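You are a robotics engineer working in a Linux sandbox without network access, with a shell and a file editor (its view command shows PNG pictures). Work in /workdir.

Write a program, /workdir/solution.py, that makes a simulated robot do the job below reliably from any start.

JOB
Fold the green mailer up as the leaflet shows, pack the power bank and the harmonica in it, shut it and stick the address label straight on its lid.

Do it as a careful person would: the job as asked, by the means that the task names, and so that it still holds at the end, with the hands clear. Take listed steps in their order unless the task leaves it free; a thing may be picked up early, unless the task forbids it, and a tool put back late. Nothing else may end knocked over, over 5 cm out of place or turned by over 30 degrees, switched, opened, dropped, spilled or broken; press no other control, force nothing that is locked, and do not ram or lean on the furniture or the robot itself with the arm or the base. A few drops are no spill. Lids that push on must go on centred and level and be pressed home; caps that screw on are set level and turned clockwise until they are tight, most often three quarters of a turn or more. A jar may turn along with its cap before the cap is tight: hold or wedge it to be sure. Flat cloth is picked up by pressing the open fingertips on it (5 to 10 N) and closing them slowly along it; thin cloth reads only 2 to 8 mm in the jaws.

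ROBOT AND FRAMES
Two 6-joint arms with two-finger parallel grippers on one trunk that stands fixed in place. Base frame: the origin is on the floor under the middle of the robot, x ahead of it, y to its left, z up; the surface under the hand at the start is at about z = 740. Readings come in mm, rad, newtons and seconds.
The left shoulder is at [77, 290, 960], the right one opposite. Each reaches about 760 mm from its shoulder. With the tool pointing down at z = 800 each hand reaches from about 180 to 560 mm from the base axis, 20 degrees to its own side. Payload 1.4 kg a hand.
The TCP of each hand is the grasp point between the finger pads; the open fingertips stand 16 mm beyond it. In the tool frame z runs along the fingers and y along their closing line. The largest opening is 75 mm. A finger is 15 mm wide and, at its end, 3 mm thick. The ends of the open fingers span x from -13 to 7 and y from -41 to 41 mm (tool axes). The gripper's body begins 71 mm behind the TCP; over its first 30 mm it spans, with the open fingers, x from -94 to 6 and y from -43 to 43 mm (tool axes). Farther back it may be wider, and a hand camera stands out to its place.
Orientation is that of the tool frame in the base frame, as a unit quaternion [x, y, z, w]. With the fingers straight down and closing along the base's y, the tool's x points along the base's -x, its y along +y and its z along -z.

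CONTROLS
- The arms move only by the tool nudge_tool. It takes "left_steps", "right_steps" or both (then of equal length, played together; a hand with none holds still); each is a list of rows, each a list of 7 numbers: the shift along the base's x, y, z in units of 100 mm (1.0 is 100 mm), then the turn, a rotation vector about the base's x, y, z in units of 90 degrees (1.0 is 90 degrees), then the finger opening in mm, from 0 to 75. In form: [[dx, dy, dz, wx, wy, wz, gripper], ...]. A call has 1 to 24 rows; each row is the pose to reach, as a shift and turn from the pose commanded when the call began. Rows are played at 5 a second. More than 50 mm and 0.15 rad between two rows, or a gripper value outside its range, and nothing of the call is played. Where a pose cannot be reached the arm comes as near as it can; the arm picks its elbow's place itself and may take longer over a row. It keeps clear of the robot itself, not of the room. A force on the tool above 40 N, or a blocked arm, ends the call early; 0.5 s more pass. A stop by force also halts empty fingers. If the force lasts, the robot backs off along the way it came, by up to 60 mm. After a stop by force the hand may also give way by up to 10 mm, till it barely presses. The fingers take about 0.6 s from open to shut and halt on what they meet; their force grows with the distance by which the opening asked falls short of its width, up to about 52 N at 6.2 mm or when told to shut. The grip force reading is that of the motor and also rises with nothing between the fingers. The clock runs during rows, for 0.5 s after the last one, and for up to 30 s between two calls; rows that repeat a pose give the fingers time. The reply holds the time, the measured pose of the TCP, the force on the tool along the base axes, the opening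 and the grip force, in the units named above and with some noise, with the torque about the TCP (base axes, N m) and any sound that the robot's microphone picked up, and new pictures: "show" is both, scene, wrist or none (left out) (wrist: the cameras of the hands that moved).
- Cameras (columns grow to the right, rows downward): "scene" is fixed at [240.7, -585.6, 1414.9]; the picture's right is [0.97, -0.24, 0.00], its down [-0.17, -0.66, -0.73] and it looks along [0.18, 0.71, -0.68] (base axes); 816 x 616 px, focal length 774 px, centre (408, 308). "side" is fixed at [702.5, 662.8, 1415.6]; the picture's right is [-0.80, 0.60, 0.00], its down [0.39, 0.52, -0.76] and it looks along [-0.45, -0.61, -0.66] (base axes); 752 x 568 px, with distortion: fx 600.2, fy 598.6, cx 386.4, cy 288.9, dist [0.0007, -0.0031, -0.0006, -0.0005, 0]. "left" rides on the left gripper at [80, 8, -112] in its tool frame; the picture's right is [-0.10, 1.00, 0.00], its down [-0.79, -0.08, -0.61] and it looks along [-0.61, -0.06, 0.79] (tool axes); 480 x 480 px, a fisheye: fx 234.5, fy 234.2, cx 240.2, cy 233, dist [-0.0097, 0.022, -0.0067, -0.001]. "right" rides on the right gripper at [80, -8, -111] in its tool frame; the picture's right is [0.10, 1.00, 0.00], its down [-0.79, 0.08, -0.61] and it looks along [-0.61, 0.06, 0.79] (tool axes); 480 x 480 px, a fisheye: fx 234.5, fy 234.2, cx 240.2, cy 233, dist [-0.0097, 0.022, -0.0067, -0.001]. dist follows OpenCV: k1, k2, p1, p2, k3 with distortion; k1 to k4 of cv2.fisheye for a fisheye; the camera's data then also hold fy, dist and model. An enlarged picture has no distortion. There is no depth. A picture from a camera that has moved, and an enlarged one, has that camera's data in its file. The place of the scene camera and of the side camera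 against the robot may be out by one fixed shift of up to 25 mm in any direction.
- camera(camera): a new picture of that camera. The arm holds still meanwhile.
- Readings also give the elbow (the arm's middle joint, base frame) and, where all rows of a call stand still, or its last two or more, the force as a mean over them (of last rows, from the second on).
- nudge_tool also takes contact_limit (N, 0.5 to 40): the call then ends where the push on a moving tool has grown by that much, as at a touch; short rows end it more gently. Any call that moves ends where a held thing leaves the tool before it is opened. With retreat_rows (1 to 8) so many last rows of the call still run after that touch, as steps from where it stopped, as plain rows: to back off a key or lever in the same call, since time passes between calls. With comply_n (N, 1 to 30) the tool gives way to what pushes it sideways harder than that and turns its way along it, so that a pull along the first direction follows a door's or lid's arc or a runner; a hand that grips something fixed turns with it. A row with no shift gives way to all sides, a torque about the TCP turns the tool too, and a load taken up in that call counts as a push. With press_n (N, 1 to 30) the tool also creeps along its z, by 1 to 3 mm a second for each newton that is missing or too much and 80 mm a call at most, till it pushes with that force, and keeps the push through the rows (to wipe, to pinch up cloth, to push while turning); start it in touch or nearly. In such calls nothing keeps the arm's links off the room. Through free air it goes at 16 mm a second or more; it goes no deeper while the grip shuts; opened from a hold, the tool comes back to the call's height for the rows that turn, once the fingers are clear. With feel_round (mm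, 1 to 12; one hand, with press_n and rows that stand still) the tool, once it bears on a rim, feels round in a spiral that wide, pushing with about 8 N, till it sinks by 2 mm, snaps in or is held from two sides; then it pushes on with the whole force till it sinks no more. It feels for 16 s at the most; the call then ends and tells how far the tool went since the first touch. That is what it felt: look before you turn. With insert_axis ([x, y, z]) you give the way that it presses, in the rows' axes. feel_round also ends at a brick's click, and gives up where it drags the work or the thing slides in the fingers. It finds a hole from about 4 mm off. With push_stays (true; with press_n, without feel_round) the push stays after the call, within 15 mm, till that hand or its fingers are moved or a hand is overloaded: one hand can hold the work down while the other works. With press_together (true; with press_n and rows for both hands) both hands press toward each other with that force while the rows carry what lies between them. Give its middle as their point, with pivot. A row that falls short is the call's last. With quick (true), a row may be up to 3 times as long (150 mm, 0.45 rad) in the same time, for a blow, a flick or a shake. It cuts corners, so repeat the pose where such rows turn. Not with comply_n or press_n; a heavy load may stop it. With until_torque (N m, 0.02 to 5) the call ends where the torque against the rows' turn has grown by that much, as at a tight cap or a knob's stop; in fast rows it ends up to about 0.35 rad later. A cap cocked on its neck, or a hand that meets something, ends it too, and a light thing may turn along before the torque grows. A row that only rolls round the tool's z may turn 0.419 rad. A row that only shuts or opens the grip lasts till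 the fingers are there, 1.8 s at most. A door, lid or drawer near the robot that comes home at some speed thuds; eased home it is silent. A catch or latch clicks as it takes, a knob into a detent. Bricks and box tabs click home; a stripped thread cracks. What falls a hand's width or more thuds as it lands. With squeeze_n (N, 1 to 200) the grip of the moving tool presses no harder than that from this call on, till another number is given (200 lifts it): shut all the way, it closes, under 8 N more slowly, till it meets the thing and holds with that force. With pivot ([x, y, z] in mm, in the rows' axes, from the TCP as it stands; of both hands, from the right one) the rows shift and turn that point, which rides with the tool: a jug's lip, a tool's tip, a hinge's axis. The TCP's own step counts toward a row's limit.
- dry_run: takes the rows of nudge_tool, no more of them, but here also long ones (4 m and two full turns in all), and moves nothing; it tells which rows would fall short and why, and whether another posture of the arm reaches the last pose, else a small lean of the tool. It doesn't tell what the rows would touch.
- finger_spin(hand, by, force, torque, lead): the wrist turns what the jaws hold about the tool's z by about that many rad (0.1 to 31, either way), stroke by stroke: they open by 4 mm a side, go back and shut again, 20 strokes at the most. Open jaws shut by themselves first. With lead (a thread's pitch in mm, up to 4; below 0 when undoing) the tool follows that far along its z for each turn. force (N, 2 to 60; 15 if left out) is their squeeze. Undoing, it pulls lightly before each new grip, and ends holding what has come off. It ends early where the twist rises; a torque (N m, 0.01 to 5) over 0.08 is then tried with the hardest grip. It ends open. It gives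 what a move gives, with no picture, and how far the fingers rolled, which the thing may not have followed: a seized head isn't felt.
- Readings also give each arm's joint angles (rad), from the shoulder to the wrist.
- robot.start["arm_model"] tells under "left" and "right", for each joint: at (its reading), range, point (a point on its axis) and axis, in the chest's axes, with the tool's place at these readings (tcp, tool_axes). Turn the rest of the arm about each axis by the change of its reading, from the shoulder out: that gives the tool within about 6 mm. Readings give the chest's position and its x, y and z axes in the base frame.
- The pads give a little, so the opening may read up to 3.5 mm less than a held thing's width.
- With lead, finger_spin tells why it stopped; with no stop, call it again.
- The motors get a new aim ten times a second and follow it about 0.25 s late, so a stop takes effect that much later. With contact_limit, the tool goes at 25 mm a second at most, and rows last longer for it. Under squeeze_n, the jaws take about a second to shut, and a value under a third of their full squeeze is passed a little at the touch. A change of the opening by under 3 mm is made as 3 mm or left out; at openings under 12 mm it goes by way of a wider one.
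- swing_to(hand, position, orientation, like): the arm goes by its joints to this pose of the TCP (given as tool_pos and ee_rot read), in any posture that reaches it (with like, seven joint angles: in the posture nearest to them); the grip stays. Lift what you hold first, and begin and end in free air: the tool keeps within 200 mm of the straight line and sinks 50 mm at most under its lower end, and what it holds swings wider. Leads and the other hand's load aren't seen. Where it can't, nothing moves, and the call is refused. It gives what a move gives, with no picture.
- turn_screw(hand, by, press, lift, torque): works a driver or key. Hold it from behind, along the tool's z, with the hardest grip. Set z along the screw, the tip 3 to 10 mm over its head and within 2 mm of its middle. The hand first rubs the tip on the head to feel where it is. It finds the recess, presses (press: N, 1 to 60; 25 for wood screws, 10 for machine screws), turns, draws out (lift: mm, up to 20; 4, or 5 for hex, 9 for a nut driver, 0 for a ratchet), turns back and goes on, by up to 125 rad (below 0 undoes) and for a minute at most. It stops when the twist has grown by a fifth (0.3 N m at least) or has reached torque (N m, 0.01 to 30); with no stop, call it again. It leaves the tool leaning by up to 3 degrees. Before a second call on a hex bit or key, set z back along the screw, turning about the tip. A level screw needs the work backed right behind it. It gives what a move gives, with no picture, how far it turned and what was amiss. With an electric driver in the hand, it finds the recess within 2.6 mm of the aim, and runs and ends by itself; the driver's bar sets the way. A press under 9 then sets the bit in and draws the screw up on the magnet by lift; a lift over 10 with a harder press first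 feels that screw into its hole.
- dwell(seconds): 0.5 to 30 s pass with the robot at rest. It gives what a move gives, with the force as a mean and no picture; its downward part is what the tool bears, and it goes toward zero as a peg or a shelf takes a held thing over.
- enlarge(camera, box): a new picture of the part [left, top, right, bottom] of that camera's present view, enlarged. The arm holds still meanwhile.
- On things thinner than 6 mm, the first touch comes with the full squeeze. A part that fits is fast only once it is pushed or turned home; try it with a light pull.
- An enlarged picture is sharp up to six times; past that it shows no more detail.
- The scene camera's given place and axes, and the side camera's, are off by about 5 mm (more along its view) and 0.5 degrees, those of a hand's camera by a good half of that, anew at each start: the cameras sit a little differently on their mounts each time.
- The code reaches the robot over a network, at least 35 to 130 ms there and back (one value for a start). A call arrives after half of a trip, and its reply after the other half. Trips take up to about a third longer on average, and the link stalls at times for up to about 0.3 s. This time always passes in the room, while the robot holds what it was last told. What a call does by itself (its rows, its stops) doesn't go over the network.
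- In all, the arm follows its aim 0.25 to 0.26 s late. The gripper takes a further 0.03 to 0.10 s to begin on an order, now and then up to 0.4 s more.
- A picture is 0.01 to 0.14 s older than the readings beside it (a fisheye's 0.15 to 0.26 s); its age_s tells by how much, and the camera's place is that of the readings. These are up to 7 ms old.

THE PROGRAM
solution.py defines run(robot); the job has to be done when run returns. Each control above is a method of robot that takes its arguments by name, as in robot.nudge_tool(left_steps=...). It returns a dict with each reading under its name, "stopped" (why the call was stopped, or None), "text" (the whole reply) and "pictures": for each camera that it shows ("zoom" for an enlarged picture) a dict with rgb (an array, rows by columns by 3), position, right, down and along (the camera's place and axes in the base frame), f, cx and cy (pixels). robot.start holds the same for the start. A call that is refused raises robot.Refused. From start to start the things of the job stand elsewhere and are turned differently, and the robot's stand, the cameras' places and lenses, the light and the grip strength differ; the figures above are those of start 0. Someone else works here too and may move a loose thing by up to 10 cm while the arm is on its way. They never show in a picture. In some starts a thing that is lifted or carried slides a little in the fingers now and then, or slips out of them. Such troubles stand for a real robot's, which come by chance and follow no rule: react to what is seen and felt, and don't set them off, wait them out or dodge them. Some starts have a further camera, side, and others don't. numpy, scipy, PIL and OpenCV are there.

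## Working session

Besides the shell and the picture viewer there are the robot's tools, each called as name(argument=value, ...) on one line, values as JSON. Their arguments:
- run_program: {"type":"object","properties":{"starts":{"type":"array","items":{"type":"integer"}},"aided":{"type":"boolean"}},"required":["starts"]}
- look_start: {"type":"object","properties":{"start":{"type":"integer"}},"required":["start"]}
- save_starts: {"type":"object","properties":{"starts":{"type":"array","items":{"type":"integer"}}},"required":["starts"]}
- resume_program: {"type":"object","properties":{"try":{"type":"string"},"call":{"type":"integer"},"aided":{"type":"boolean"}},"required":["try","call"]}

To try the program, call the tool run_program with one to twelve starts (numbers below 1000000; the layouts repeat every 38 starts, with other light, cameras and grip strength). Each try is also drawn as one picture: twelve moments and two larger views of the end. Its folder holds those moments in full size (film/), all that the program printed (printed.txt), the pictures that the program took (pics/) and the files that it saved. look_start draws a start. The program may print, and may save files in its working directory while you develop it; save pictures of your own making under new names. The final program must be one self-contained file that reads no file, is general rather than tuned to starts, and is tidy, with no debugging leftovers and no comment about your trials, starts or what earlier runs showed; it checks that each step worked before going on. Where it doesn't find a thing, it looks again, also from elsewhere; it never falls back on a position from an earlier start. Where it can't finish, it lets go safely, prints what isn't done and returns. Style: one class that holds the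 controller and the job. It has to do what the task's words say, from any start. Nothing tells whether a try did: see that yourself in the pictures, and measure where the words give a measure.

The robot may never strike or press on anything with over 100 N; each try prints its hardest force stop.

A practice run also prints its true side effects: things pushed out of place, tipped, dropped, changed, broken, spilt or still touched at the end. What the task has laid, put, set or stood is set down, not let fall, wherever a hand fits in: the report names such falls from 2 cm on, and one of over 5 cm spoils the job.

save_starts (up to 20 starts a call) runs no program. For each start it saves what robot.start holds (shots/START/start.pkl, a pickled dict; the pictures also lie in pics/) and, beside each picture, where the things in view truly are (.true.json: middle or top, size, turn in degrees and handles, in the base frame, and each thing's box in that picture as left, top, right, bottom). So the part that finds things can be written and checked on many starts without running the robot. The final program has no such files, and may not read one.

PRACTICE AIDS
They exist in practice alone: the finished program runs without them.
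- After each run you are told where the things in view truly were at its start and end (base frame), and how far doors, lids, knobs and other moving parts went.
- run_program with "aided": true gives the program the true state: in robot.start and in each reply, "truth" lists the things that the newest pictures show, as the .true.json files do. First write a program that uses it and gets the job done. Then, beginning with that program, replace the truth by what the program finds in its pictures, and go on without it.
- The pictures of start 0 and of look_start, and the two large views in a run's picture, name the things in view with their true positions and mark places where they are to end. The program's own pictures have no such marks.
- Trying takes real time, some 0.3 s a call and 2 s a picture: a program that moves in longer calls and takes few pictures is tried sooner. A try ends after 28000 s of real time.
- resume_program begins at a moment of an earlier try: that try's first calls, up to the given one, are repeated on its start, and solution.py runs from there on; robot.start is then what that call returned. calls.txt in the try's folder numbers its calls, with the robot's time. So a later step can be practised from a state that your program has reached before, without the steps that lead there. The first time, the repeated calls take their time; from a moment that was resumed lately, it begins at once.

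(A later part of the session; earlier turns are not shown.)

```bash
cd /workdir; cat dev/core.py
```

```text
"""Folds the green mailer, packs it, shuts it and labels it."""
import functools
import re

import cv2
import numpy as np
from scipy.ndimage import map_coordinates
from scipy.spatial.transform import Rotation

LOG = []
HANDS = ("left", "right")
DEG = np.pi / 180
UP = np.array([0.0, 0.0, 1.0])
TABLE = 740.0
CARD = 3.0
JOINTS = [0, 1, 3, 4, 5, 6]
TIP = np.array([1.0, 0.0, 16.0])

# An arm's errors: joint zeros, backlash, sag, shift and turn of its foot, shift and turn of its camera.
ARM_MEAN = np.r_[0, 0, 0.7, 0, 0, 0, 0.15, 0.1, 0.03, 0.15, 0.13, 0.18, 0.05, -0.27, 0.85, 0.35,
                 0, 0, -1.5, 0, -0.75, 0, np.zeros(6)]
ARM_SPREAD = np.r_[0.6, 1, 1, 3.5, 2, 2.5, [0.04] * 6, 0.04, 0.08, 0.25, 0.25,
                   14, 8, 5, 0.7, 0.6, 0.3, 3, 3, 3, 0.25, 0.25, 0.25]
FRICTION = np.array([0.33, 1.35, 0.9, 1.15, 1.05, 0.88]) * DEG
STIFFNESS = np.array([80.0, 80.0, 80.0, 10.0, 10.0, 10.0]) * 1000


def mirrored(points):
    return [(-x, y) for x, y in points[::-1]]


def blank_panels():
    """The flat blank: name -> (parent, point on the hinge, hinge axis, outline, numbers of the cut edges)."""
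    notch = [(5, -108.7), (8.7, -112.5), (10, -117.8), (99.9, -117.8), (99.9, -58.9)]
    tuck = [(88, 231.2), (88, 266), (84.3, 275.7), (78, 282.6), (67, 286.3)]
    panels = {
        "base": (None, (0, 0), (1, 0), [(103.3, -58.9), (103.3, 58.9), (-103.3, 58.9), (-103.3, -58.9)], []),
        "front": ("base", (0, -58.9), (-1, 0), mirrored(notch) + [(0, -107.5)] + notch, [1, 8]),
        "back": ("base", (0, 58.9), (1, 0), [(99.9, 58.9), (99.9, 116.7), (-99.9, 116.7), (-99.9, 58.9)], []),
        "lid": ("back", (0, 116.7), (1, 0), [(92.1, 116.7), (92.1, 231.2), (-92.1, 231.2), (-92.1, 116.7)], []),
        "tuck": ("lid", (0, 231.2), (1, 0), tuck + mirrored(tuck), range(9)),
    }
    ear = [(99.9, 62.7), (153, 62.7), (156.2, 66), (156.2, 99.7), (132, 113.6), (99.9, 116.1)]
    wing = [(92.1, 120), (101, 122.7), (112.6, 129.8), (123.2, 140), (133.4, 154.2), (142.1, 170.5),
            (142.1, 209.8), (92.1, 227.8)]
    sides = {
        "front ear": ("front", 99.9, [(x, -y) for x, y in ear[::-1]], range(5)),
        "back ear": ("back", 99.9, ear, range(5)),
        "outer": ("base", 103.3, [(103.3, -61), (161.2, -61), (161.2, 61), (103.3, 61)], [0, 2]),
        "top": ("outer", 161.2, [(161.2, -57.3), (168.1, -57), (168.1, 57), (161.2, 57.3)], []),
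        "inner": ("top", 168.1, [(168.1, -57), (226.1, -53.7), (226.1, 53.7), (168.1, 57)], range(3)),
        "wing": ("lid", 92.1, wing, range(7)),
    }
    for side, sign in (("right", 1), ("left", -1)):
        for name, (parent, x, outline, cut) in sides.items():
            parent = f"{side} {parent}" if parent in sides else parent
            if sign < 0:
                outline, cut = mirrored(outline), [len(outline) - 2 - k for k in cut]
            panels[f"{side} {name}"] = (parent, (sign * x, 0), (0, -sign), outline, cut)
    return {name: (parent, np.array([*point, 0.0]), np.array([*axis, 0.0]), np.array(outline, float), list(cut))
            for name, (parent, point, axis, outline, cut) in panels.items()}


PANELS = blank_panels()
NAMES = list(PANELS)
ARM_AT = {"left": slice(0, 28), "right": slice(28, 56)}
BOX_AT = slice(56, 59)
FOLD_AT = {name: 58 + k for k, name in enumerate(NAMES) if k}
STATES = 58 + len(NAMES)


class Unfinished(Exception):
    """A step that could not be done."""


def unit(v):
    v = np.asarray(v, float)
    return v / np.maximum(np.linalg.norm(v, axis=-1, keepdims=True), 1e-12)


def skew(v):
    return np.array([[0, -v[2], v[1]], [v[2], 0, -v[0]], [-v[1], v[0], 0]])


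def turn(vector):
    angle = np.sqrt(np.dot(vector, vector))
    if angle < 1e-12:
        return np.eye(3)
    k = skew(np.asarray(vector) / angle)
    return np.eye(3) + np.sin(angle) * k + (1 - np.cos(angle)) * k @ k


def turn_of(matrix):
    return cv2.Rodrigues(np.ascontiguousarray(matrix))[0].ravel()


def frame(position=(0, 0, 0), axes=np.eye(3)):
    t = np.eye(4)
    t[:3, :3], t[:3, 3] = axes, position
    return t


def hinge(point, vector):
    r = turn(vector)
    return frame(point - r @ point, r)


def inverse(t):
    return frame(-t[:3, :3].T @ t[:3, 3], t[:3, :3].T)


def apply(t, points):
    return np.asarray(points, float) @ t[:3, :3].T + t[:3, 3]


def blend(a, b, share):
    """The pose that lies the given share of the way from a to b."""
    return frame(a[:3, 3] + share * (b[:3, 3] - a[:3, 3]), turn(share * turn_of(b[:3, :3] @ a[:3, :3].T)) @ a[:3, :3])


def hold_at(point, heading, lean_x=0.0, lean_y=0.0):
    """A fingertip pose: the camera side faces the heading, and the wrist leans toward +x and +y (degrees)."""
    c, s = np.cos(heading * DEG), np.sin(heading * DEG)
    down = np.array([[c, s, 0], [s, -c, 0], [0, 0, -1.0]])
    return frame(point, turn(np.array([-lean_y, lean_x, 0]) * DEG) @ down)


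def project(lens, local):
    """Pixels (centres at whole numbers) of points given in the camera's axes."""
    x, y, z = local[..., 0], local[..., 1], local[..., 2]
    if lens.get("model") == "fisheye":
        radius = np.hypot(x, y) + 1e-9
        angle = np.arctan2(radius, z)
        scale = angle * np.polyval([*lens["dist"][::-1], 1], angle ** 2) / radius
    else:
        scale = 1 / np.maximum(z, 1e-3)
    return np.stack([lens["cx"] + lens["f"] * scale * x, lens["cy"] + lens.get("fy", lens["f"]) * scale * y], -1) - 0.5


def sample(image, pixels):
    return map_coordinates(image, [pixels[..., 1], pixels[..., 0]], order=1, mode="constant", cval=np.nan)


def inside(outline, points):
    a, b = outline, np.roll(outline, -1, 0)
    x, y = points[..., 0, None], points[..., 1, None]
    rise = np.where(b[:, 1] == a[:, 1], 1e-9, b[:, 1] - a[:, 1])
    crossed = ((a[:, 1] > y) != (b[:, 1] > y)) & (x < a[:, 0] + (y - a[:, 1]) * (b[:, 0] - a[:, 0]) / rise)
    return crossed.sum(-1) % 2 == 1


@functools.lru_cache(maxsize=None)
def hand_balls(opening):
    """Balls (x, y, z, radius) that cover a gripper, its wrist and its camera, in the fingertips' frame."""
    balls = []
    for depth in (2, 7, 13, 20, 28, 36, 45, 54, 62):
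        back = np.interp(depth, [0, 7, 29, 50, 63, 70], [-6, -12, -32, -52, -72, -95])
        half = np.interp(depth, [0, 6, 26, 70], [2.5, 3, 7, 27]) / 2
        for x in np.linspace(back + half, 6 - half, int((6 - back) / max(2 * half, 8)) + 2):
            balls += [(x, side * (opening / 2 + half), -depth, half) for side in (-1, 1)]
    wide = max(46, opening / 2 + 27) - 10
    balls += [(x, y, -depth, 10) for x in np.linspace(-85, -4, 6) for y in np.linspace(-wide, wide, 7) for depth in (81, 95)]
    balls += [(-45, 0, -depth, 31) for depth in (125, 150, 175)]
    balls += [(x, 0, -136, 8) for x in range(-5, 75, 13)] + [(85, 0, -136, 23)]
    return np.array(balls)


def block_gaps(block, balls):
    """How far each ball is from a block (pose, half sizes), and the direction away from it."""
    pose, half = block
    local = apply(inverse(pose), balls[:, :3])
    over = abs(local) - half
    outside = np.maximum(over, 0) + 1e-6 * (over == over.max(1, keepdims=True))
    gaps = np.linalg.norm(outside, axis=1) + np.minimum(over.max(1), 0) - balls[:, 3]
    return gaps, unit(outside * np.sign(local)) @ pose[:3, :3].T


def panel_gaps(frames, name, balls):
    """How far each ball is from a panel."""
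    local, a = apply(inverse(frames[name]), balls[:, :3]), PANELS[name][3]
    side = np.roll(a, -1, 0) - a
    offset = local[:, None, :2] - a
    share = np.clip((offset * side).sum(2) / (side ** 2).sum(1), 0, 1)
    beside = np.linalg.norm(offset - share[..., None] * side, axis=2).min(1) * ~inside(a, local[:, :2])
    return np.hypot(beside, np.maximum(abs(local[:, 2]) - CARD / 2, 0)) - balls[:, 3]


class MailerJob:
    """The controller of both arms, the estimate of arms and mailer, and the steps of the job."""

    def __init__(self, robot):
        self.robot = robot
        self.reply = robot.start
        self.model, self.joints, self.command, self.aim, self.way = {}, {}, {}, {}, {}
        self.lag, self.lag_spread, self.grip, self.goal, self.mount = {}, {}, {}, {}, {}
        self.obstacles = {}
        chest = np.array(robot.start["chest position"])
        for hand in HANDS:
            m = robot.start["arm_model"][hand]
            axes = Rotation.from_matrix(np.array(m["tool_axes"]).T).as_matrix()
            self.model[hand] = dict(at=np.array(m["at"])[JOINTS], range=np.array(m["range"])[JOINTS],
                                    point=np.array(m["point"])[JOINTS] + chest, axis=unit(m["axis"])[JOINTS],
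                                    tool=frame(np.array(m["tcp"]) + chest, axes))
            self.way[hand] = np.zeros(6)
            self.lag[hand] = np.stack([np.zeros(6), FRICTION], 1)
            self.lag_spread[hand] = np.array([np.diag([0.3 * f, 0.3 * f]) ** 2 for f in FRICTION])
            self.grip[hand] = robot.start[f"{hand}_opening"]
        self.state = np.r_[ARM_MEAN, ARM_MEAN, np.zeros(STATES - 56)]
        self.spread = np.diag(np.r_[ARM_SPREAD, ARM_SPREAD, 30, 30, 8, np.full(STATES - 59, 0.05)] ** 2)
        self.note(robot.start)
        for hand in HANDS:
            self.command[hand], self.aim[hand] = self.read_tool(hand), self.joints[hand]
            self.goal[hand] = self.tip(hand)

    # ---- the arms

    def chain(self, hand, q):
        """The tool's pose at these joint angles, and each joint's point and axis."""
        m, t = self.model[hand], np.eye(4)
        points, axes = np.empty((6, 3)), np.empty((6, 3))
        for j in range(6):
            points[j], axes[j] = apply(t, m["point"][j]), t[:3, :3] @ m["axis"][j]
            t = t @ hinge(m["point"][j], m["axis"][j] * (q[j] - m["at"][j]))
        return t @ m["tool"], points, axes

    def solve(self, hand, tip, seed, limits):
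        """Joint angles within limits for a fingertip pose, its place before its lean, and how far they miss it."""
        q = np.clip(seed, *limits.T)
        weight = np.array([1, 1, 1, 35, 35, 35.0])
        for _ in range(50):
            t, points, axes = self.chain(hand, q)
            place = apply(t, TIP)
            error = np.r_[tip[:3, 3] - place, turn_of(tip[:3, :3] @ t[:3, :3].T)] * weight
            jacobian = np.vstack([np.cross(axes, place - points).T, axes.T]) * weight[:, None]
            for _ in range(2):
                step = np.linalg.solve(jacobian.T @ jacobian + 9 * np.eye(6), jacobian.T @ error)
                stuck = ((q <= limits[:, 0]) & (step < 0)) | ((q >= limits[:, 1]) & (step > 0))
                if not stuck.any():
                    break
                jacobian[:, stuck] = 0
            if abs(step).max() < 1e-4:
                break
            q = np.clip(q + step * min(1, 0.3 / abs(step).max()), *limits.T)
        return q, np.linalg.norm(error)

    def weight_torques(self, hand, q):
        tool, points, axes = self.chain(hand, q)
        places = np.array([(points[1] + points[2]) / 2, (points[2] + points[3]) / 2, points[4],
                           apply(tool, [-44, 0, -120])])
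        weights = np.outer([1.2, 1.0, 0.7, 0.7], -9.81 * UP)
        return np.array([np.cross(places[j:] - points[j + 1], weights[j:]).sum(0) @ axes[j + 1]
                         for j in range(4)]) / 1000

    def joint_errors(self, hand, q, way, state):
        c = state[ARM_AT[hand]]
        return (c[:6] - c[6:12] * way + np.r_[0, c[12:16] * self.weight_torques(hand, q), 0]) * DEG

    def foot(self, hand, state):
        c = state[ARM_AT[hand]]
        return frame(c[16:19]) @ hinge(self.model[hand]["point"][0], c[19:22] * DEG)

    def correction(self, hand, q, way, state):
        """What takes a pose as read to where it truly is."""
        true = self.chain(hand, q + self.joint_errors(hand, q, way, state))[0]
        return self.foot(hand, state) @ true @ inverse(self.chain(hand, q)[0])

    def read_tool(self, hand):
        return frame(self.reply[f"{hand}_tool_pos"], Rotation.from_quat(self.reply[f"{hand}_ee_rot"]).as_matrix())

    def tip(self, hand):
        """The true pose of the fingertips' end."""
        fix = self.correction(hand, self.joints[hand], self.way[hand], self.state)
        return fix @ self.read_tool(hand) @ frame(TIP)

    def motors_for(self, hand, tip, seed):
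        """The joint readings at which the fingertips truly have this pose, and by how much they miss it."""
        errors = self.joint_errors(hand, seed, 0, self.state)
        limits = self.model[hand]["range"] + errors[:, None] + [0.05, -0.05]
        q, miss = self.solve(hand, inverse(self.foot(hand, self.state)) @ tip, seed + errors, limits)
        return q - self.joint_errors(hand, q - errors, 0, self.state), miss

    def arm_balls(self, hand, q, opening):
        """Balls that cover the hand and the forearm at these joint readings."""
        tool, points, _ = self.chain(hand, q + self.joint_errors(hand, q, 0, self.state))
        foot, balls = self.foot(hand, self.state), hand_balls(round(opening)).copy()
        balls[:, :3] = apply(foot @ tool @ frame(TIP), balls[:, :3])
        links = [points[4] + s * (points[3] - points[4]) for s in (0, 0.5)]
        links += [points[3] + s * (points[2] - points[3]) for s in np.linspace(0, 1, 7)]
        return np.vstack([balls, np.c_[apply(foot, links), np.full(len(links), 45.0)]])

    def blocks(self, hand):
        """What a hand has to keep clear of, each with its margin: the robot's own platform and the things seen."""
        return [(self.foot(hand, self.state) @ frame([-40, 0, 700]), np.array([214, 900, 206.0])), *self.obstacles.values()]

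    def leaned_clear(self, hand, pose, opening):
        """The pose, leaned about the fingertips as far as it takes to clear the blocks."""
        shape = hand_balls(round(opening))
        shape, blocks = shape[shape[:, 2] < -40], self.blocks(hand)
        for _ in range(16):
            balls = np.c_[apply(pose, shape[:, :3]), shape[:, 3]]
            gaps, away = min((block_gaps(block, balls) for block in blocks), key=lambda result: result[0].min())
            k = gaps.argmin()
            if gaps[k] > -0.5:
                return pose
            lever = np.cross(balls[k, :3] - pose[:3, 3], away[k])
            pose = frame(pose[:3, 3], turn(unit(lever) * min(-gaps[k] / np.linalg.norm(lever), 1.5 * DEG)) @ pose[:3, :3])
        if gaps[k] < -6:
            raise Unfinished(f"the {hand} hand has no room at {np.round(pose[:3, 3])}")
        return pose

    def note(self, reply):
        if "left_tool_pos" in reply:
            self.reply = reply
            for line in reply.get("text", "").split("\n"):
                if line.startswith("heard"):
                    self.clicks = getattr(self, "clicks", 0) + line.count("click")
                    print("SOUND", reply["t"], line[:90])
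            for hand in HANDS:
                self.joints[hand] = np.array(reply[f"{hand}_joint angles"])[JOINTS]
        return reply

    def learn_lag(self, hand):
        """Updates how far each joint rests behind its aim, from a move through free air."""
< truncated lines 324-327 >
... = spread @ row / (row @ spread @ row + (0.15 * FRICTION[j]) ** 2)
            surprise = self.aim[hand][j] - self.joints[hand][j] - row @ self.lag[hand][j]
            self.lag[hand][j] += gain * np.clip(surprise, -FRICTION[j], FRICTION[j])
            self.lag_spread[hand][j] = spread - np.outer(gain, row @ spread)

    def aims(self, hand, track):
        """The motors' aims and ways along a track of (fingertip pose, opening, push), with friction made up for."""
        q, way, result = self.joints[hand], self.way[hand], []
        limits = self.model[hand]["range"]
        for pose, opening, push in track:
            new, miss = self.motors_for(hand, self.leaned_clear(hand, pose, opening), q)
            if miss > 10:
                raise Unfinished(f"the {hand} hand cannot reach {np.round(pose[:3, 3])}")
            way = np.clip(way + (new - q) / (0.1 * DEG), -1, 1)
            q = new
            aim = q + self.lag[hand][:, 0] + (self.lag[hand][:, 1] + self.state[ARM_AT[hand]][6:12] * DEG) * way
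            if push is not None:
                tool, points, axes = self.chain(hand, q)
                aim = aim + np.cross(axes, apply(tool, TIP) - points) @ push / STIFFNESS
            result.append((np.clip(aim, limits[:, 0] + 0.01, limits[:, 1] - 0.01), way, opening))
        return result

    def play(self, tracks, free=True, rest=1, **options):
        """Plays tracks of equal length for one or both hands."""
        hands = list(tracks)
        planned = {hand: self.aims(hand, tracks[hand]) for hand in hands}
        rows = self.spaced([dict(zip(hands, row)) for row in zip(*planned.values())])
        rows += rows[-1:] * rest
        for first in range(0, len(rows), 24):
            if not self.send(rows[first:first + 24], options):
                return False
        for hand in hands:
            self.goal[hand] = tracks[hand][-1][0]
            if free:
                self.learn_lag(hand)
        return True

    def spaced(self, rows):
        """The rows, with more put in wherever a step would be too long."""
        result, last = [], dict(self.aim)
        for row in rows:
            parts = 1
            for hand in row:
                a, b = self.chain(hand, last[hand])[0], self.chain(hand, row[hand][0])[0]
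                parts = max(parts, np.linalg.norm(b[:3, 3] - a[:3, 3]) / 42,
                            np.linalg.norm(turn_of(b[:3, :3] @ a[:3, :3].T)) / 0.13)
            for share in np.linspace(0, 1, int(np.ceil(parts)) + 1)[1:]:
                result.append({hand: (last[hand] + share * (row[hand][0] - last[hand]), *row[hand][1:]) for hand in row})
            last = {hand: row[hand][0] for hand in row}
        return result

    def send(self, rows, options):
        steps = {}
        for hand in rows[0]:
            start, steps[f"{hand}_steps"] = self.command[hand], []
            for row in rows:
                pose = self.chain(hand, row[hand][0])[0]
                step = np.r_[(pose[:3, 3] - start[:3, 3]) / 100, turn_of(pose[:3, :3] @ start[:3, :3].T) / (np.pi / 2)]
                steps[f"{hand}_steps"].append([*map(float, step), float(row[hand][2])])
        reply = self.note(self.robot.nudge_tool(**steps, **options))
        for hand in rows[0]:
            self.aim[hand], self.way[hand], self.grip[hand] = rows[-1][hand]
            self.command[hand] = self.chain(hand, self.aim[hand])[0]
        LOG.append({h: (self.aim[h].copy(), self.joints[h].copy(), reply[h + "_contact_force"], reply[h + "_ft_torque"]) for h in HANDS})
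        short = [hand for hand in HANDS if reply["stopped"] or f"{hand} hand out of reach" in reply["text"]]
        if short:
            print("NOTE", reply["t"], [line[:130] for line in reply["text"].split("\n") if "row" in line], LOG[-2:][0]["right"][2], reply["right_contact_force"])
        slipped = "left the tool" in (reply["stopped"] or "")
        if slipped:
            short = list(rows[0])
        for hand in short:
            self.command[hand], self.aim[hand] = self.read_tool(hand), self.joints[hand]
            self.goal[hand] = self.tip(hand)
        if slipped:
            done = int(re.search(r"row (\d+)", reply["stopped"])[1])
            return self.send(self.spaced(rows[min(done, len(rows) - 1):])[:24], options)
        if reply["stopped"]:
            raise Unfinished("a hand met something")
        return not short

    def track(self, hand, poses, step, opening=None, push=None):
        """Even steps from the hand's last goal through the given poses."""
        opening = self.grip[hand] if opening is None else opening
        result, last = [], self.goal[hand]
        for pose in poses:
            count = max(np.linalg.norm(pose[:3, 3] - last[:3, 3]) / step,
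                        np.linalg.norm(turn_of(pose[:3, :3] @ last[:3, :3].T)) / min(0.12, step / 100), 1)
            result += [(blend(last, pose, s), opening, push) for s in np.linspace(0, 1, int(np.ceil(count)) + 1)[1:]]
            last = pose
        return result

    def move(self, hand, *poses, step=25.0, opening=None, push=None, free=True, rest=1, **options):
        return self.play({hand: self.track(hand, poses, step, opening, push)}, free and push is None, rest, **options)

    def settle(self, hand, within=1.0):
        """Corrects what is left of the way to the goal."""
        for _ in range(3):
            if np.linalg.norm(self.tip(hand)[:3, 3] - self.goal[hand][:3, 3]) < within:
                break
            self.move(hand, self.goal[hand])

    def swing(self, hand, tip):
        """Goes to a pose in free air by the joints, which also makes the commanded pose known."""
        q, _ = self.motors_for(hand, tip, self.joints[hand])
        pose = self.chain(hand, q)[0]
        before = self.joints[hand]
        self.note(self.robot.swing_to(hand=hand, position=pose[:3, 3].tolist(), like=np.insert(q, 2, 0).tolist(),
                                      orientation=Rotation.from_matrix(pose[:3, :3]).as_quat().tolist()))
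        self.command[hand], self.aim[hand], self.goal[hand] = pose, q, tip
        self.way[hand] = np.clip((self.joints[hand] - before) / (0.1 * DEG), -1, 1)

    # ---- pictures

    def view_of(self, hand, picture):
        rgb = picture["rgb"].astype(np.float32)
        axes = Rotation.from_matrix(np.stack([picture["right"], picture["down"], picture["along"]], 1)).as_matrix()
        soft = cv2.GaussianBlur(rgb, (0, 0), 0.7)
        red, green, blue = cv2.split(soft)
        return dict(hand=hand, lens={k: v for k, v in picture.items() if k != "rgb"}, rgb=rgb,
                    read=frame(picture["position"], axes), joints=self.joints[hand], way=self.way[hand],
                    green=green - red, light=soft.mean(2),
                    card=((green - red > 0.2 * (green + red + 10)) & (green > 0.95 * blue)).astype(np.float32))

    def look(self, hand):
        return self.view_of(hand, self.robot.camera(camera=hand)["pictures"][hand])

    def camera_pose(self, view, state):
        c = state[ARM_AT[view["hand"]]]
        fix = self.correction(view["hand"], view["joints"], view["way"], state)
        return fix @ view["read"] @ frame(c[22:25], turn(c[25:] * DEG))

    def camera_slopes(self, view, state):
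        """How the camera shifts and turns (world axes) with each of its arm's errors."""
        hand, camera = view["hand"], self.camera_pose(view, state)
        _, points, axes = self.chain(hand, view["joints"] + self.joint_errors(hand, view["joints"], view["way"], state))
        place = camera[:3, 3]
        joints = np.vstack([np.cross(axes, place - apply(self.foot(hand, state), points)).T, axes.T]) * DEG
        foot = np.block([[np.eye(3), -skew(place - points[0]) * DEG], [np.zeros((3, 3)), np.eye(3) * DEG]])
        mount = np.kron(np.diag([1, DEG]), camera[:3, :3])
        return np.hstack([joints, -joints * view["way"], joints[:, 1:5] * self.weight_torques(hand, view["joints"]),
                          foot, mount])

    # ---- the mailer's model

    def box(self, state=None):
        """The mailer's frame: under the middle of its base, x to its right side, y toward its lid."""
        x, y, yaw = (self.state if state is None else state)[BOX_AT]
        return frame([x, y, TABLE], turn(yaw * DEG * UP))

    def fold(self, name):
        return self.state[FOLD_AT[name]]

    def panel_frames(self, state):
        frames = {"base": self.box(state) @ frame(UP * CARD / 2)}
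        for name, (parent, point, axis, _, _) in PANELS.items():
            if parent:
                frames[name] = frames[parent] @ hinge(point, axis * state[FOLD_AT[name]] * DEG)
        return frames

    def edge_points(self, frames, eye):
        """Points on the rims of the faces that the eye sees: place, outward direction, edge direction, panel."""
        result = []
        for k, (name, (_, _, _, outline, cut)) in enumerate(PANELS.items()):
            t = frames[name]
            face = np.sign(apply(inverse(t), eye)[2]) * CARD / 2
            for e in cut:
                a, b = outline[e], outline[e + 1]
                length = np.linalg.norm(b - a)
                if length < 8:
                    continue
                count, along = max(1, int((length - 4) / 5)), (b - a) / length
                for s in 2 + (length - 4) * (np.arange(count) + 0.5) / count:
                    result.append(np.r_[apply(t, [*(a + s * along), face]), t[:3, :2] @ [along[1], -along[0]],
                                        t[:3, :2] @ along, k])
        result = np.array(result)
        return result[:, :3], result[:, 3:6], result[:, 6:9], result[:, 9].astype(int)

    def hidden(self, frames, eye, points, owners):
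        result = np.zeros(len(points), bool)
        for k, name in enumerate(NAMES):
            back = inverse(frames[name])
            a, b = apply(back, eye), apply(back, points)
            share = a[2] / np.where(a[2] == b[:, 2], 1e-9, a[2] - b[:, 2])
            near = (share > 0) & (share < 1) & (owners != k)
            result[near] |= inside(PANELS[name][3], (a + share[near, None] * (b[near] - a))[:, :2])
        return result

    def find_edges(self, view, camera, frames, reach):
        """Seeks the mailer's edges within reach (pixels) of where they are expected."""
        eye, back = camera[:3, 3], inverse(camera)
        points, outward, along, owners = self.edge_points(frames, eye)
        pixel = project(view["lens"], apply(back, points))
        tangent = unit(project(view["lens"], apply(back, points + along)) - pixel)
        normal = np.stack([tangent[:, 1], -tangent[:, 0]], 1)
        normal *= np.sign(((project(view["lens"], apply(back, points + outward)) - pixel) * normal).sum(1))[:, None]
        offsets = np.arange(-reach - 1, reach + 1.01, 0.5)
        profile = sample(view["green"], pixel[:, None] + offsets[:, None] * normal[:, None])
        drop = np.nan_to_num(profile[:, :-2] - profile[:, 2:])
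        best = np.argmax(drop[:, 1:-1] * (1 - 0.3 * abs(offsets[2:-2]) / reach), 1) + 1
        a, b, c = (drop[np.arange(len(points)), best + k] for k in (-1, 0, 1))
        offset = offsets[best + 1] + 0.5 * np.clip(0.5 * (a - c) / np.minimum(a - 2 * b + c, -1e-6), -1, 1) - 0.2
        found = pixel + offset[:, None] * normal
        good = (b > 7) & (b >= np.maximum(a, c)) & (sample(view["card"], found - 2.5 * normal) > 0.5)
        good &= sample(view["light"], found + 3 * normal) > 45
        good &= ~self.hidden(frames, eye, points, owners)
        good &= ~self.hidden(frames, eye, points + 3 * outward, owners) & ~self.covered(frames, points + 3 * outward, owners)
        return points[good], owners[good], found[good], normal[good]

    def covered(self, frames, points, owners):
        result = np.zeros(len(points), bool)
        for k, name in enumerate(NAMES):
            local = apply(inverse(frames[name]), points)
            result |= (owners != k) & (abs(local[:, 2]) < 3) & inside(PANELS[name][3], local[:, :2])
        return result

    def point_slopes(self, frames, points, owners):
        """How points of the panels move with the mailer's place and folds."""
        slopes = np.zeros((len(points), 3, STATES))
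        slopes[:, 0, 56] = slopes[:, 1, 57] = 1
        slopes[:, :, 58] = np.cross(UP, points - frames["base"][:3, 3]) * DEG
        for k in np.unique(owners):
            name, mine = NAMES[k], owners == k
            while name != "base":
                parent, point, axis, _, _ = PANELS[name]
                t = frames[name]
                slopes[mine, :, FOLD_AT[name]] = np.cross(t[:3, :3] @ axis, points[mine] - apply(t, point)) * DEG
                name = parent
        return slopes

    def absorb(self, view, reaches=(8, 5, 3, 2.5, 2.5)):
        """Fits the estimate of the arm and the mailer to a picture. Returns the number of edge points that fit."""
        prior = np.r_[self.state, np.zeros(6)]
        information = np.zeros((STATES + 6, STATES + 6))
        information[:STATES, :STATES] = np.linalg.inv(self.spread)
        information[STATES:, STATES:] = np.diag(1 / np.array([0.5, 0.5, 0.5, 0.1 * DEG, 0.1 * DEG, 0.1 * DEG]) ** 2)
        x = prior.copy()

        def camera_at(x):
            camera = self.camera_pose(view, x)
            return frame(camera[:3, 3] + x[-6:-3], turn(x[-3:]) @ camera[:3, :3])

        for reach in reaches:
            frames = self.panel_frames(x)
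            points, owners, found, normal = self.find_edges(view, camera_at(x), frames, reach)
            if len(points) < 8:
                return 0
            flat = np.array([apply(inverse(frames[NAMES[k]]), p) for p, k in zip(points, owners)])
            for _ in range(3):
                frames, camera = self.panel_frames(x), camera_at(x)
                stack = np.array([frames[name] for name in NAMES])[owners]
                points = np.einsum("nij,nj->ni", stack[:, :3, :3], flat) + stack[:, :3, 3]
                misses = [((project(view["lens"], apply(inverse(camera), points + d)) - found) * normal).sum(1)
                          for d in np.vstack([np.zeros(3), np.eye(3) * 0.1])]
                miss, pull = misses[0], (np.array(misses[1:]) - misses[0]).T / 0.1
                by_camera = -np.hstack([pull, np.cross(points - camera[:3, 3], pull)])
                slopes = np.hstack([np.einsum("ni,nis->ns", pull, self.point_slopes(frames, points, owners)), by_camera])
                slopes[:, ARM_AT[view["hand"]]] = by_camera @ self.camera_slopes(view, x)
                weight = 1 / (1 + (miss / max(0.5, reach / 5)) ** 2) / max(0.7, reach / 5) ** 2
                total = information + (slopes.T * weight) @ slopes
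                x -= np.linalg.solve(total, (slopes.T * weight) @ miss + information @ (x - prior))
        self.state, self.spread = x[:STATES], np.linalg.inv(total)[:STATES, :STATES]
        view["camera"], view["edges"] = camera_at(x), (found, miss, owners)
        return int((abs(miss) < 1).sum())
```

resume_program(try="runs/054_start29", call=360, aided=true)

```text
start 29: the program ran to its end; ended at 815 s after 94 calls; force stops 0; side effects: none; picture: runs/057_start29/film.png
truly, at the start (base frame, mm): green mailer middle [404.0, -6.0, 741.0], turned -78.0 degrees; power bank middle [446.0, 327.0, 749.0], turned -57.0 degrees; green mailer inside top [408.0, -6.0, 743.0], turned -78.0 degrees; harmonica middle [325.0, 286.0, 749.0], turned -133.0 degrees; address label middle [359.0, -351.0, 815.0], turned -85.0 degrees; green mailer right front ear middle [345.0, -148.0, 741.0], turned to -0.0 degrees (shut 90.0, open 0.0); green mailer left inner wall middle [364.0, 186.0, 741.0], turned to 0.0 degrees (shut 90.0, open 0.0); green mailer left wall top middle [370.0, 155.0, 741.0], turned to 0.0 degrees (shut 90.0, open 0.0); green mailer front wall middle [318.0, -24.0, 741.0], turned to 0.0 degrees (shut 90.0, open 0.0); green mailer left outer wall middle [377.0, 123.0, 741.0], turned to -0.0 degrees (shut 90.0, open 0.0); green mailer right outer wall middle [431.0, -136.0, 741.0], turned to -0.0 degrees (shut 90.0, open 0.0); green mailer right wall top middle [438.0, -168.0, 741.0], turned to 0.0 degrees (shut 90.0, open 0.0); green mailer left back ear middle [463.0, 135.0, 741.0], turned to 0.0 degrees (shut 90.0, open 0.0); green mailer right inner wall middle [445.0, -199.0, 741.0], turned to 0.0 degrees (shut 90.0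, open 0.0); green mailer left front ear middle [293.0, 99.0, 741.0], turned to -0.0 degrees (shut 90.0, open 0.0); green mailer right back ear middle [515.0, -112.0, 741.0], turned to 0.0 degrees (shut 90.0, open 0.0)
truly, at the end (base frame, mm): green mailer middle [400.0, 70.0, 741.0], turned -87.0 degrees; power bank middle [384.0, 112.0, 752.0], turned 3.0 degrees; green mailer inside top [404.0, 70.0, 743.0], turned -87.0 degrees; harmonica middle [326.0, 286.0, 749.0], turned -133.0 degrees; address label middle [359.0, -351.0, 815.0], turned -85.0 degrees; green mailer left lid wing middle [448.0, 185.0, 858.0], turned to 5.9 degrees (shut 90.0, open 0.0); green mailer right lid wing middle [460.0, -41.0, 858.0], turned to -1.8 degrees (shut 90.0, open 0.0); green mailer right wall top middle [404.0, -30.0, 799.0], turned to 93.7 degrees (shut 90.0, open 0.0); green mailer left wall top middle [395.0, 170.0, 799.0], turned to 93.7 degrees (shut 90.0, open 0.0); green mailer right front ear middle [371.0, -32.0, 769.0], turned to 89.5 degrees (shut 90.0, open 0.0); green mailer right outer wall middle [404.0, -34.0, 771.0], turned to 89.5 degrees (shut 90.0, open 0.0); green mailer right inner wall middle [404.0, -26.0, 771.0], turned to 85.6 degrees (shut 90.0, open 0.0); green mailer left outer wall middle [395.0, 173.0, 771.0], turned to 89.5 degrees (shut 90.0, open 0.0); green mailer left inner wall middle [395.0, 166.0, 771.0], turned to 85.6 degrees (shut 90.0, open 0.0); label feeder middle [400.0, -347.0, 777.0], turned -85.0 degrees; green mailer tuck flap middle [451.0, 72.0, 940.0], turned to 0.4 degrees (shut 90.0, open 0.0)
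truly, parts that move: green mailer right front ear turns from 90 (shut) to 0 (open) degrees: -0 at the start, -0 to 90 on the way, 89.5 at the end; green mailer left inner wall turns from 90 (shut) to 0 (open) degrees: 0 at the start, 0 to 85.6 on the way, 85.6 at the end; green mailer left wall top turns from 90 (shut) to 0 (open) degrees: 0 at the start, 0 to 93.8 on the way, 93.7 at the end; green mailer front wall turns from 90 (shut) to 0 (open) degrees: 0 at the start, 0 to 90.8 on the way, 89.9 at the end; green mailer left outer wall turns from 90 (shut) to 0 (open) degrees: -0 at the start, -0 to 89.6 on the way, 89.5 at the end; green mailer right outer wall turns from 90 (shut) to 0 (open) degrees: -0 at the start, -0 to 90.4 on the way, 89.5 at the end; green mailer right wall top turns from 90 (shut) to 0 (open) degrees: 0 at the start, 0 to 99.7 on the way, 93.7 at the end; green mailer left back ear turns from 90 (shut) to 0 (open) degrees: 0 at the start, 0 to 0 on the way, 0 at the end
#376 rolled err [1.4 0.8 6.5] {Rtop:81,Rwing:-2,lid:-1,box:(4,-1,0,0)}
NOTE 679.3 ['stopped in row 3 (right hand): the held thing left the tool; the commanded pose is now the measured one'] [1.3, -4.5, 14.1] [-0.7, -0.7, 3.2]
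#379 pinched 8.8 681.9 err [3.1 1.3 0.1] {Rinner:111,Rtop:69,Rwing:-2,lid:-1,box:(3,-1,1,0)}
SOUND 683.9 heard: click, click
#380 drawn 11.3 2 err [ 4.0 -1.3 -8.3] {Rinner:100,Rtop:80,Rwing:-2,lid:-1,box:(3,-1,0,0)}
#386 seated err [  2.7  -1.5 -10.2] {Rwing:-2,lid:-1,box:(2,-1,1,0)}
side #393 [395.0, 71.0, 741.0] -90.0 0 {'Rwing': -1.9, 'lid': -1.1}
checkpoint g call 393
#399 gripped 45.1 58.6 54.6 err [-10.4   9.1   7.8] {Rwing:-2,lid:-1}
#406 laid 45.1 err [1.9 4.8 8.7] {lid:-1,box:(0,3,0,0)}
#415 gripped 0.0 29.6 67.5 err [-14.2  14.4  28.7] {Rwing:-2,lid:-1,box:(0,5,1,0)}
#422 laid 0.0 err [1.3 7.7 6.5] {lid:-2,Rwing:-2,box:(1,6,1,0)}
packed #427 [401.0, 70.0, 741.0] -89.0 0 {'Rwing': -1.9, 'lid': -1.7}
checkpoint h call 427
#432 taken 2.4 err [-1.4  1.0  1.1] {Rwing:-2,lid:-1}
#444 wing rolled err [-8.1 25.4 17.2] {Lwing:19,lid:5,box:(1,1,0,2)}
#446 wing pinched 9.9 err [-7.3 19.0 16.1] {Lwing:19,lid:6,box:(1,1,0,2)}
#448 wing free err [-5.1 20.2 12.0] {Lwing:10,Rwing:-2,lid:4,box:(0,1,0,2)}
w1 #454 [400.0, 70.0, 741.0] -87.0 0 {'Lwing': 5.9, 'Rwing': -1.8, 'lid': 1.2}
```

```bash
cd /workdir; sed -n 1,290p dev/job.py
```

```text
from core import *
import core
from devtools import checkpoint

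SIDE = {"left": -1, "right": 1}
OTHER = {"left": "right", "right": "left"}
CREASE = 1.2


def rest_after(most):
    """The angle to which a crease springs back from the furthest that it has been folded."""
    return max(0.0, 0.6 * (most - 13))


def between(angle, table):
    """Interpolates the rows (angle, values...) of a table."""
    table = np.array(table, float)
    return np.array([np.interp(angle, table[:, 0], column) for column in table[:, 1:].T])


class Job(MailerJob):

    def prepare(self):
        self.most = dict.fromkeys(NAMES, 0.0)
        self.load = dict.fromkeys(HANDS, 0.0)
        self.busy = ()

    # ---- touching the mailer

    def at(self, hand, point, heading, lean_x=0.0, lean_y=0.0):
        """A fingertip pose given in the mailer's frame as for the right hand, and mirrored for the left."""
        side = SIDE[hand]
        return self.box() @ hold_at(np.multiply(point, [side, 1, 1]), heading if side > 0 else -180 - heading,
                                    side * lean_x, lean_y)

    def toward(self, hand, vector):
        return self.box()[:3, :3] @ np.multiply(vector, [SIDE[hand], 1, 1])

    def local(self, hand, point=None):
        point = self.tip(hand)[:3, 3] if point is None else point
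        return apply(inverse(self.box()), point) * [SIDE[hand], 1, 1]

    def folded(self, angles):
        state = self.state.copy()
        for name, angle in angles.items():
            state[FOLD_AT[name]] = angle
        return self.panel_frames(state)

    def creased(self, name, angle):
        self.most[name] = max(self.most[name], angle)
        self.state[FOLD_AT[name]] = rest_after(self.most[name])

    def ready(self, hand):
        """Takes the hand up and out to its side of the mailer."""
        self.move(hand, self.at(hand, (235, -40, 140), -80, 15, -15), opening=0, step=35)

    def press(self, hand, pose, force):
        """Sets the shut fingers down at a pose and bears on it."""
        self.move(hand, frame(UP * 8) @ pose, opening=0, step=15)
        self.settle(hand, 1.5)
        self.play({hand: self.track(hand, [pose], 3, push=-2 * UP) + [(pose, 0, -f * UP) for f in (4, force / 2, force)]}, False)
        self.load[hand] = force

    def ease(self, hand, *poses, step=12):
        """Takes the push off the hand where it is, then goes on through the poses."""
        here = self.goal[hand] = self.tip(hand)
        rows = [(here, self.grip[hand], -self.load[hand] * share * UP) for share in (0.5, 0.15, 0)]
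        self.load[hand] = 0
        self.play({hand: rows + self.track(hand, poses, step)}, False)

    def hold(self, hand, point, attitude, force=18, over=75):
        pose = self.at(hand, (*point, CARD), *attitude)
        self.move(hand, frame(UP * over) @ pose, opening=0)
        self.press(hand, pose, force)

    def let_go(self, hand, over=75):
        self.ease(hand, frame(UP * 15) @ self.tip(hand), frame(UP * over) @ self.goal[hand])
        self.ready(hand)

    def lift(self, hand, edge, y, radius, attitude, angle, radial=6.0):
        """Raises a flap that lies on the table by the friction of the fingertips on its outer edge."""
        def pose(x, z, t=0):
            return self.at(hand, (x, y, z), *between(t, attitude))

        edge += 2.5
        self.move(hand, pose(edge + 6, 50), opening=0)
        self.move(hand, pose(edge + 6, 10), step=15)
        self.settle(hand, 1.5)
        self.move(hand, pose(edge + 6, 0), step=3, push=-4 * UP, rest=0)
        self.play({hand: [(pose(edge + 4 * (1 - k), 0), 0, self.toward(hand, [-radial * k, 0, -5]))
                          for k in (0.15, 0.3, 0.5, 0.75, 1)]}, False)
        pivot = self.local(hand) - [radius, 0, 0]
        self.trace("loaded", hand, self.local(hand))
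        reached, along = 0.0, 1.5
        for _ in range(25):
            rows = []
            for t in np.minimum(reached + np.array([2, 4, 7, 10]), angle + 3):
                c, s = np.cos(t * DEG), np.sin(t * DEG)
                rows.append((pose(pivot[0] + radius * c, pivot[2] + radius * s, t), 0,
                             self.toward(hand, [-radial * c - along * s, 0, along * c - radial * s])))
            self.play({hand: rows}, False, rest=0)
            arm = self.local(hand) - pivot
            before, reached = reached, np.arctan2(arm[2], arm[0]) / DEG
            self.trace("", hand, arm, reached, along)
            if np.hypot(arm[0], arm[2]) < radius - 10 or reached > angle - 3:
                break
            along += 0.7 * np.clip((7 - (reached - before)) / 5, -1, 1)
        x, _, z = self.local(hand)
        self.ease(hand, pose(x + 14, z + 3, reached), pose(x + 30, z + 15, reached), step=7)
        return reached

    def finger_pose(self, hand, point, attitude, opening, roll=0.0):
        """The hand's pose that puts the end of its lower finger's pad at a point."""
        pose = self.at(hand, point, *attitude)
        pose[:3, :3] = turn(self.box()[:3, 0] * roll * DEG) @ pose[:3, :3]
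        return pose @ frame([0, opening / 2 * np.sign(pose[2, 1]), 0])

    def finger(self, hand):
        """Where the end of the lower finger's pad is."""
        tip = self.tip(hand)
        return self.local(hand, apply(tip, [0, -self.grip[hand] / 2 * np.sign(tip[2, 1]), 0]))

    def drive(self, hand, row, values, push, most, chunk=4):
        """Follows rows (pose, opening, way, side push), pushing along the way as hard as it takes to keep up."""
        parts = np.array_split(values, max(1, len(values) // chunk))
        for part in parts:
            rows = [row(value) for value in part]
            for _ in range(5):
                self.play({hand: [(pose, opening, way * push + side) for pose, opening, way, side in rows]}, False, rest=0)
                behind = (rows[-1][0][:3, 3] - self.tip(hand)[:3, 3]) @ rows[-1][2]
                self.trace("", hand, part[-1], behind, push)
                if push >= most or behind < 2 and part is parts[-1]:
                    break
                push, rows = np.clip(push + 0.18 * behind, 0, most), rows[-1:]
                if behind < 6 and part is not parts[-1]:
                    break
        return push, behind

    def release(self, hand, row, values, push):
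        """Goes back along such rows, easing the push off."""
        shares = np.clip(np.linspace(0.8, -0.3, len(values)), 0, 1)
        self.play({hand: [(pose, opening, (way * push + side) * share)
                          for (pose, opening, way, side), share in zip(map(row, values), shares)]}, False, rest=0)

    def sweep(self, hand, name, on, path, last, push, most, clear, enter=None, leave=None, wait=0):
        """Folds a crease to an angle by pushing on the outside of a panel, and lets it spring back."""
        _, point, axis, _, _ = PANELS[name]

        def row(angle, beside=None, back=0.0):
            frames = self.folded({name: angle})
            x, y, off, *attitude = between(angle, path)
            place = apply(frames[on], [(beside or x) * SIDE[hand], y, -off])
            way = np.cross(frames[name][:3, :3] @ axis, place - apply(frames[name], point))
            pose = self.at(hand, self.local(hand, place), *attitude) @ frame([0, 0, -back])
            pose[2, 3] = max(pose[2, 3], TABLE + 5)
            return pose, 0, unit(way), 0

        first = self.fold(name) - clear
        self.move(hand, frame(UP * 70) @ row(first, enter, 10)[0], opening=0)
        self.move(hand, row(first, enter)[0], row(first)[0], step=10, free=False, rest=0)
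        push, behind = self.drive(hand, row, np.linspace(first, last, int((last - first) / 4))[1:], push, most)
        if wait:
            self.robot.dwell(seconds=wait)
        self.trace("swept", hand, push, behind)
        self.creased(name, last - 3)
        first = self.fold(name) - clear
        self.release(hand, row, np.linspace(last, first, 12), push)
        self.move(hand, row(first, leave)[0], row(first, leave, 60)[0], step=15, free=False)

    def trace(self, *what):
        pass

    # ---- the steps

    def start_back(self, hand):
        """Bends a back ear up a little, slides a finger under it, and raises the back wall."""
        opening, attitude = 42, (-90, 62, 0)
        self.hold(OTHER[hand], (15, 2), (-15, 16, -12), 21)
        angle = self.lift(hand, 156.2, 89, 56, [(0, -90, -3, -10), (60, -90, 10, -10)], 41)
        self.creased(f"{hand} back ear", angle)

        def pose(x, z=0.0, angle=0.0):
            c, s = np.cos(angle * DEG), np.sin(angle * DEG)
            return self.finger_pose(hand, (x, 58.9 + 47 * c, 2.5 + z + 47 * s), attitude, opening, min(angle + 3, 32))

        def row(angle):
            way = self.toward(hand, [0, -np.sin(angle * DEG), np.cos(angle * DEG)])
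            return pose(93, 0, angle), opening, way, self.toward(hand, [-2, 0, 0])

        self.move(hand, pose(190, 60), opening=opening)
        self.move(hand, pose(168, 9), step=15)
        self.settle(hand, 1.5)
        self.move(hand, pose(168, -1), step=3, push=-4 * UP)
        self.trace("down", hand, self.finger(hand))
        rows = [(pose(x, -1), opening, self.toward(hand, [np.interp(x, [100, 125], [-6, -1]), 0, np.interp(x, [105, 135], [-2, -4])]))
                for x in range(162, 100, -6)]
        rows += [(pose(x, 0, angle), opening, self.toward(hand, [angle / 4 - 6, 0, angle / 2.5]))
                 for x, angle in ((99, 2), (96, 4), (93, 7), (93, 10), (93, 14))]
        self.play({hand: rows}, False)
        self.trace("wedged", hand, self.finger(hand))
        push, behind = self.drive(hand, row, np.arange(16, 41, 4), 7, 11, chunk=3)
        self.trace("lifted", hand, self.finger(hand))
        self.creased("back", 36)
        self.release(hand, row, np.arange(32, 3, -7), push)
        self.move(hand, pose(175, 2), pose(190, 40), step=15, free=False)

    def sweep_back(self, hand, angle, wait=0):
        path = [(0, 122, 190, 5, -90, 54, -14), (60, 120, 190, 5, -90, 50, -10), (97, 116, 190, 5, -90, 45, -4),
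                (128, 70, 114, 5, -90, 40, -3), (170, 65, 106, 5, -90, 30, 0)]
        self.sweep(hand, "back", "lid", path, angle, 1.5, 12, 14, 156, 156, wait)
        self.ready(hand)
        self.let_go(OTHER[hand], 85)

    def start_front(self, hand, place):
        """Rocks the mailer onto its lid, takes the raised front wall, carries it to a place and turns it up."""
        other, tilt = OTHER[hand], self.fold("back")

        def on_lid(angle):
            return self.riding("back", self.at(other, (50, 150, CARD), -60, 15, -25), {"back": 0}, {"back": angle})[:3, 3]

        def pose(angle, raised=0.0):
            c, s = np.cos(angle * DEG), np.sin(angle * DEG)
            return self.at(hand, (66, -58.9 - 32 * c, raised + 1.5 + 32 * s), 0, 0, angle - 90)

        axes = self.at(other, (0, 0, 0), -15, 20, -8)[:3, :3]
        self.move(other, frame(on_lid(tilt + 10) + 30 * UP, axes), opening=0)
        self.move(other, *[frame(on_lid(angle), axes) for angle in np.linspace(tilt + 10, 12, 4)], step=10, free=False, rest=0)
        self.press(other, frame(on_lid(0), axes), 8)
        self.trace("tipped", other)
        tilt -= 3
        pinch = self.at(hand, (66, 58.9 - 150 * np.cos(tilt * DEG), 1.5 + 150 * np.sin(tilt * DEG)), 0, 0, -32)
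        self.take(hand, pinch, 48)
        self.ease(other, frame(UP * 60) @ self.tip(other))
        self.ready(other)
        self.move(hand, pose(68, 50), pose(80, 22), step=8, free=False, rest=0)
        self.state[BOX_AT] = place
        self.move(hand, pose(85, 12), pose(95), pose(105), pose(115), step=8, push=-4 * UP)
        self.trace("turned", hand, self.finger(hand))
        self.creased("front", 110)
        self.move(hand, *[pose(angle) for angle in range(105, 59, -15)], step=10, free=False)
        self.drop(hand)

    def crease_front(self, hand):
        other = OTHER[hand]

        def row(angle):
            c, s = np.cos(angle * DEG), np.sin(angle * DEG)
            attitude = between(angle, [(45, 0, 8, -40), (90, 0, 20, -32), (150, 0, 24, -22)])
            pose = self.at(hand, (62, -58.9 - 49 * c - 4 * s, 1.5 + 49 * s - 4 * c), *attitude)
            return pose, 0, self.toward(hand, [0, s, c]), 0

        self.hold(other, (45, 32), (-25, 28, -10), 20, over=80)
        self.trace("held", other)
        first = self.fold("front") - 22
        self.move(hand, frame(self.toward(hand, [0, -18, 50])) @ row(first)[0], opening=0)
        self.move(hand, frame(self.toward(hand, [0, -18, 0])) @ row(first)[0], row(first)[0], step=10)
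        push, behind = self.drive(hand, row, np.linspace(first + 4, 159, 28), 0.5, 11)
        self.robot.dwell(seconds=5)
        self.trace("swept", hand, self.finger(hand))
        self.creased("front", 160)
        self.release(hand, row, np.arange(150, 65, -8), push)
        self.move(hand, frame(UP * 60) @ self.goal[hand], step=15)
        self.ready(hand)
        self.let_go(other, 80)

    def crease_back(self, hand):
        self.hold(OTHER[hand], (195, 0), (-90, 20, -10), 20)
        self.sweep_back(hand, 162, 5)

    def crease_ears(self, hand):
        back = [(-20, 140, 75, 9, -90, 46, 2), (10, 140, 75, 8, -95, 44, 5), (40, 140, 75, 7, -95, 48, 0), (70, 140, 75, 5, -105, 48, -16),
                (100, 140, 75, 5, -118, 46, -28), (125, 140, 74, 5, -130, 36, -38), (150, 140, 73, 5, -138, 28, -42), (168, 140, 73, 5, -130, 18, -48)]
        front = [(-20, 140, -75, 12, -138, -8, -28), (10, 140, -75, 8, -140, -2, -32), (40, 140, -75, 5, -135, 12, -32), (70, 140, -75, 5, -135, 26, -30),
                 (100, 140, -75, 5, -135, 36, -22), (125, 140, -74, 5, -138, 36, -10), (150, 140, -73, 5, -148, 36, 2), (168, 140, -73, 5, -152, 30, 12)]
        self.sweep(hand, f"{hand} back ear", f"{hand} back ear", back, 165, 0.5, 2.5, 14, 175)
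        self.trace("back ear", hand)
        self.move(hand, self.at(hand, (170, -70, 100), -125, 15, -25))
        self.sweep(hand, f"{hand} front ear", f"{hand} front ear", front, 165, 0.5, 2.5, 16)
        self.trace("front ear", hand)
        self.ready(hand)

    def riding(self, name, pose, nominal, actual):
        """Carries a pose along with a panel from one set of fold angles to another."""
        return self.folded(actual)[name] @ inverse(self.folded(nominal)[name]) @ pose

    def front_grip(self, hand, angle=90.0):
        return self.riding("front", self.at(hand, *((((62, -58.9, 42), 0, 38, 0)) if self.fold("right outer") > 80 and self.fold("left outer") > 80 else ((60, -58.9, 36), 0, 23, 0))), {"front": 90}, {"front": angle})

    def take(self, hand, pose, opening=36):
        """Takes a panel between the fingers, and tells whether they hold it."""
```

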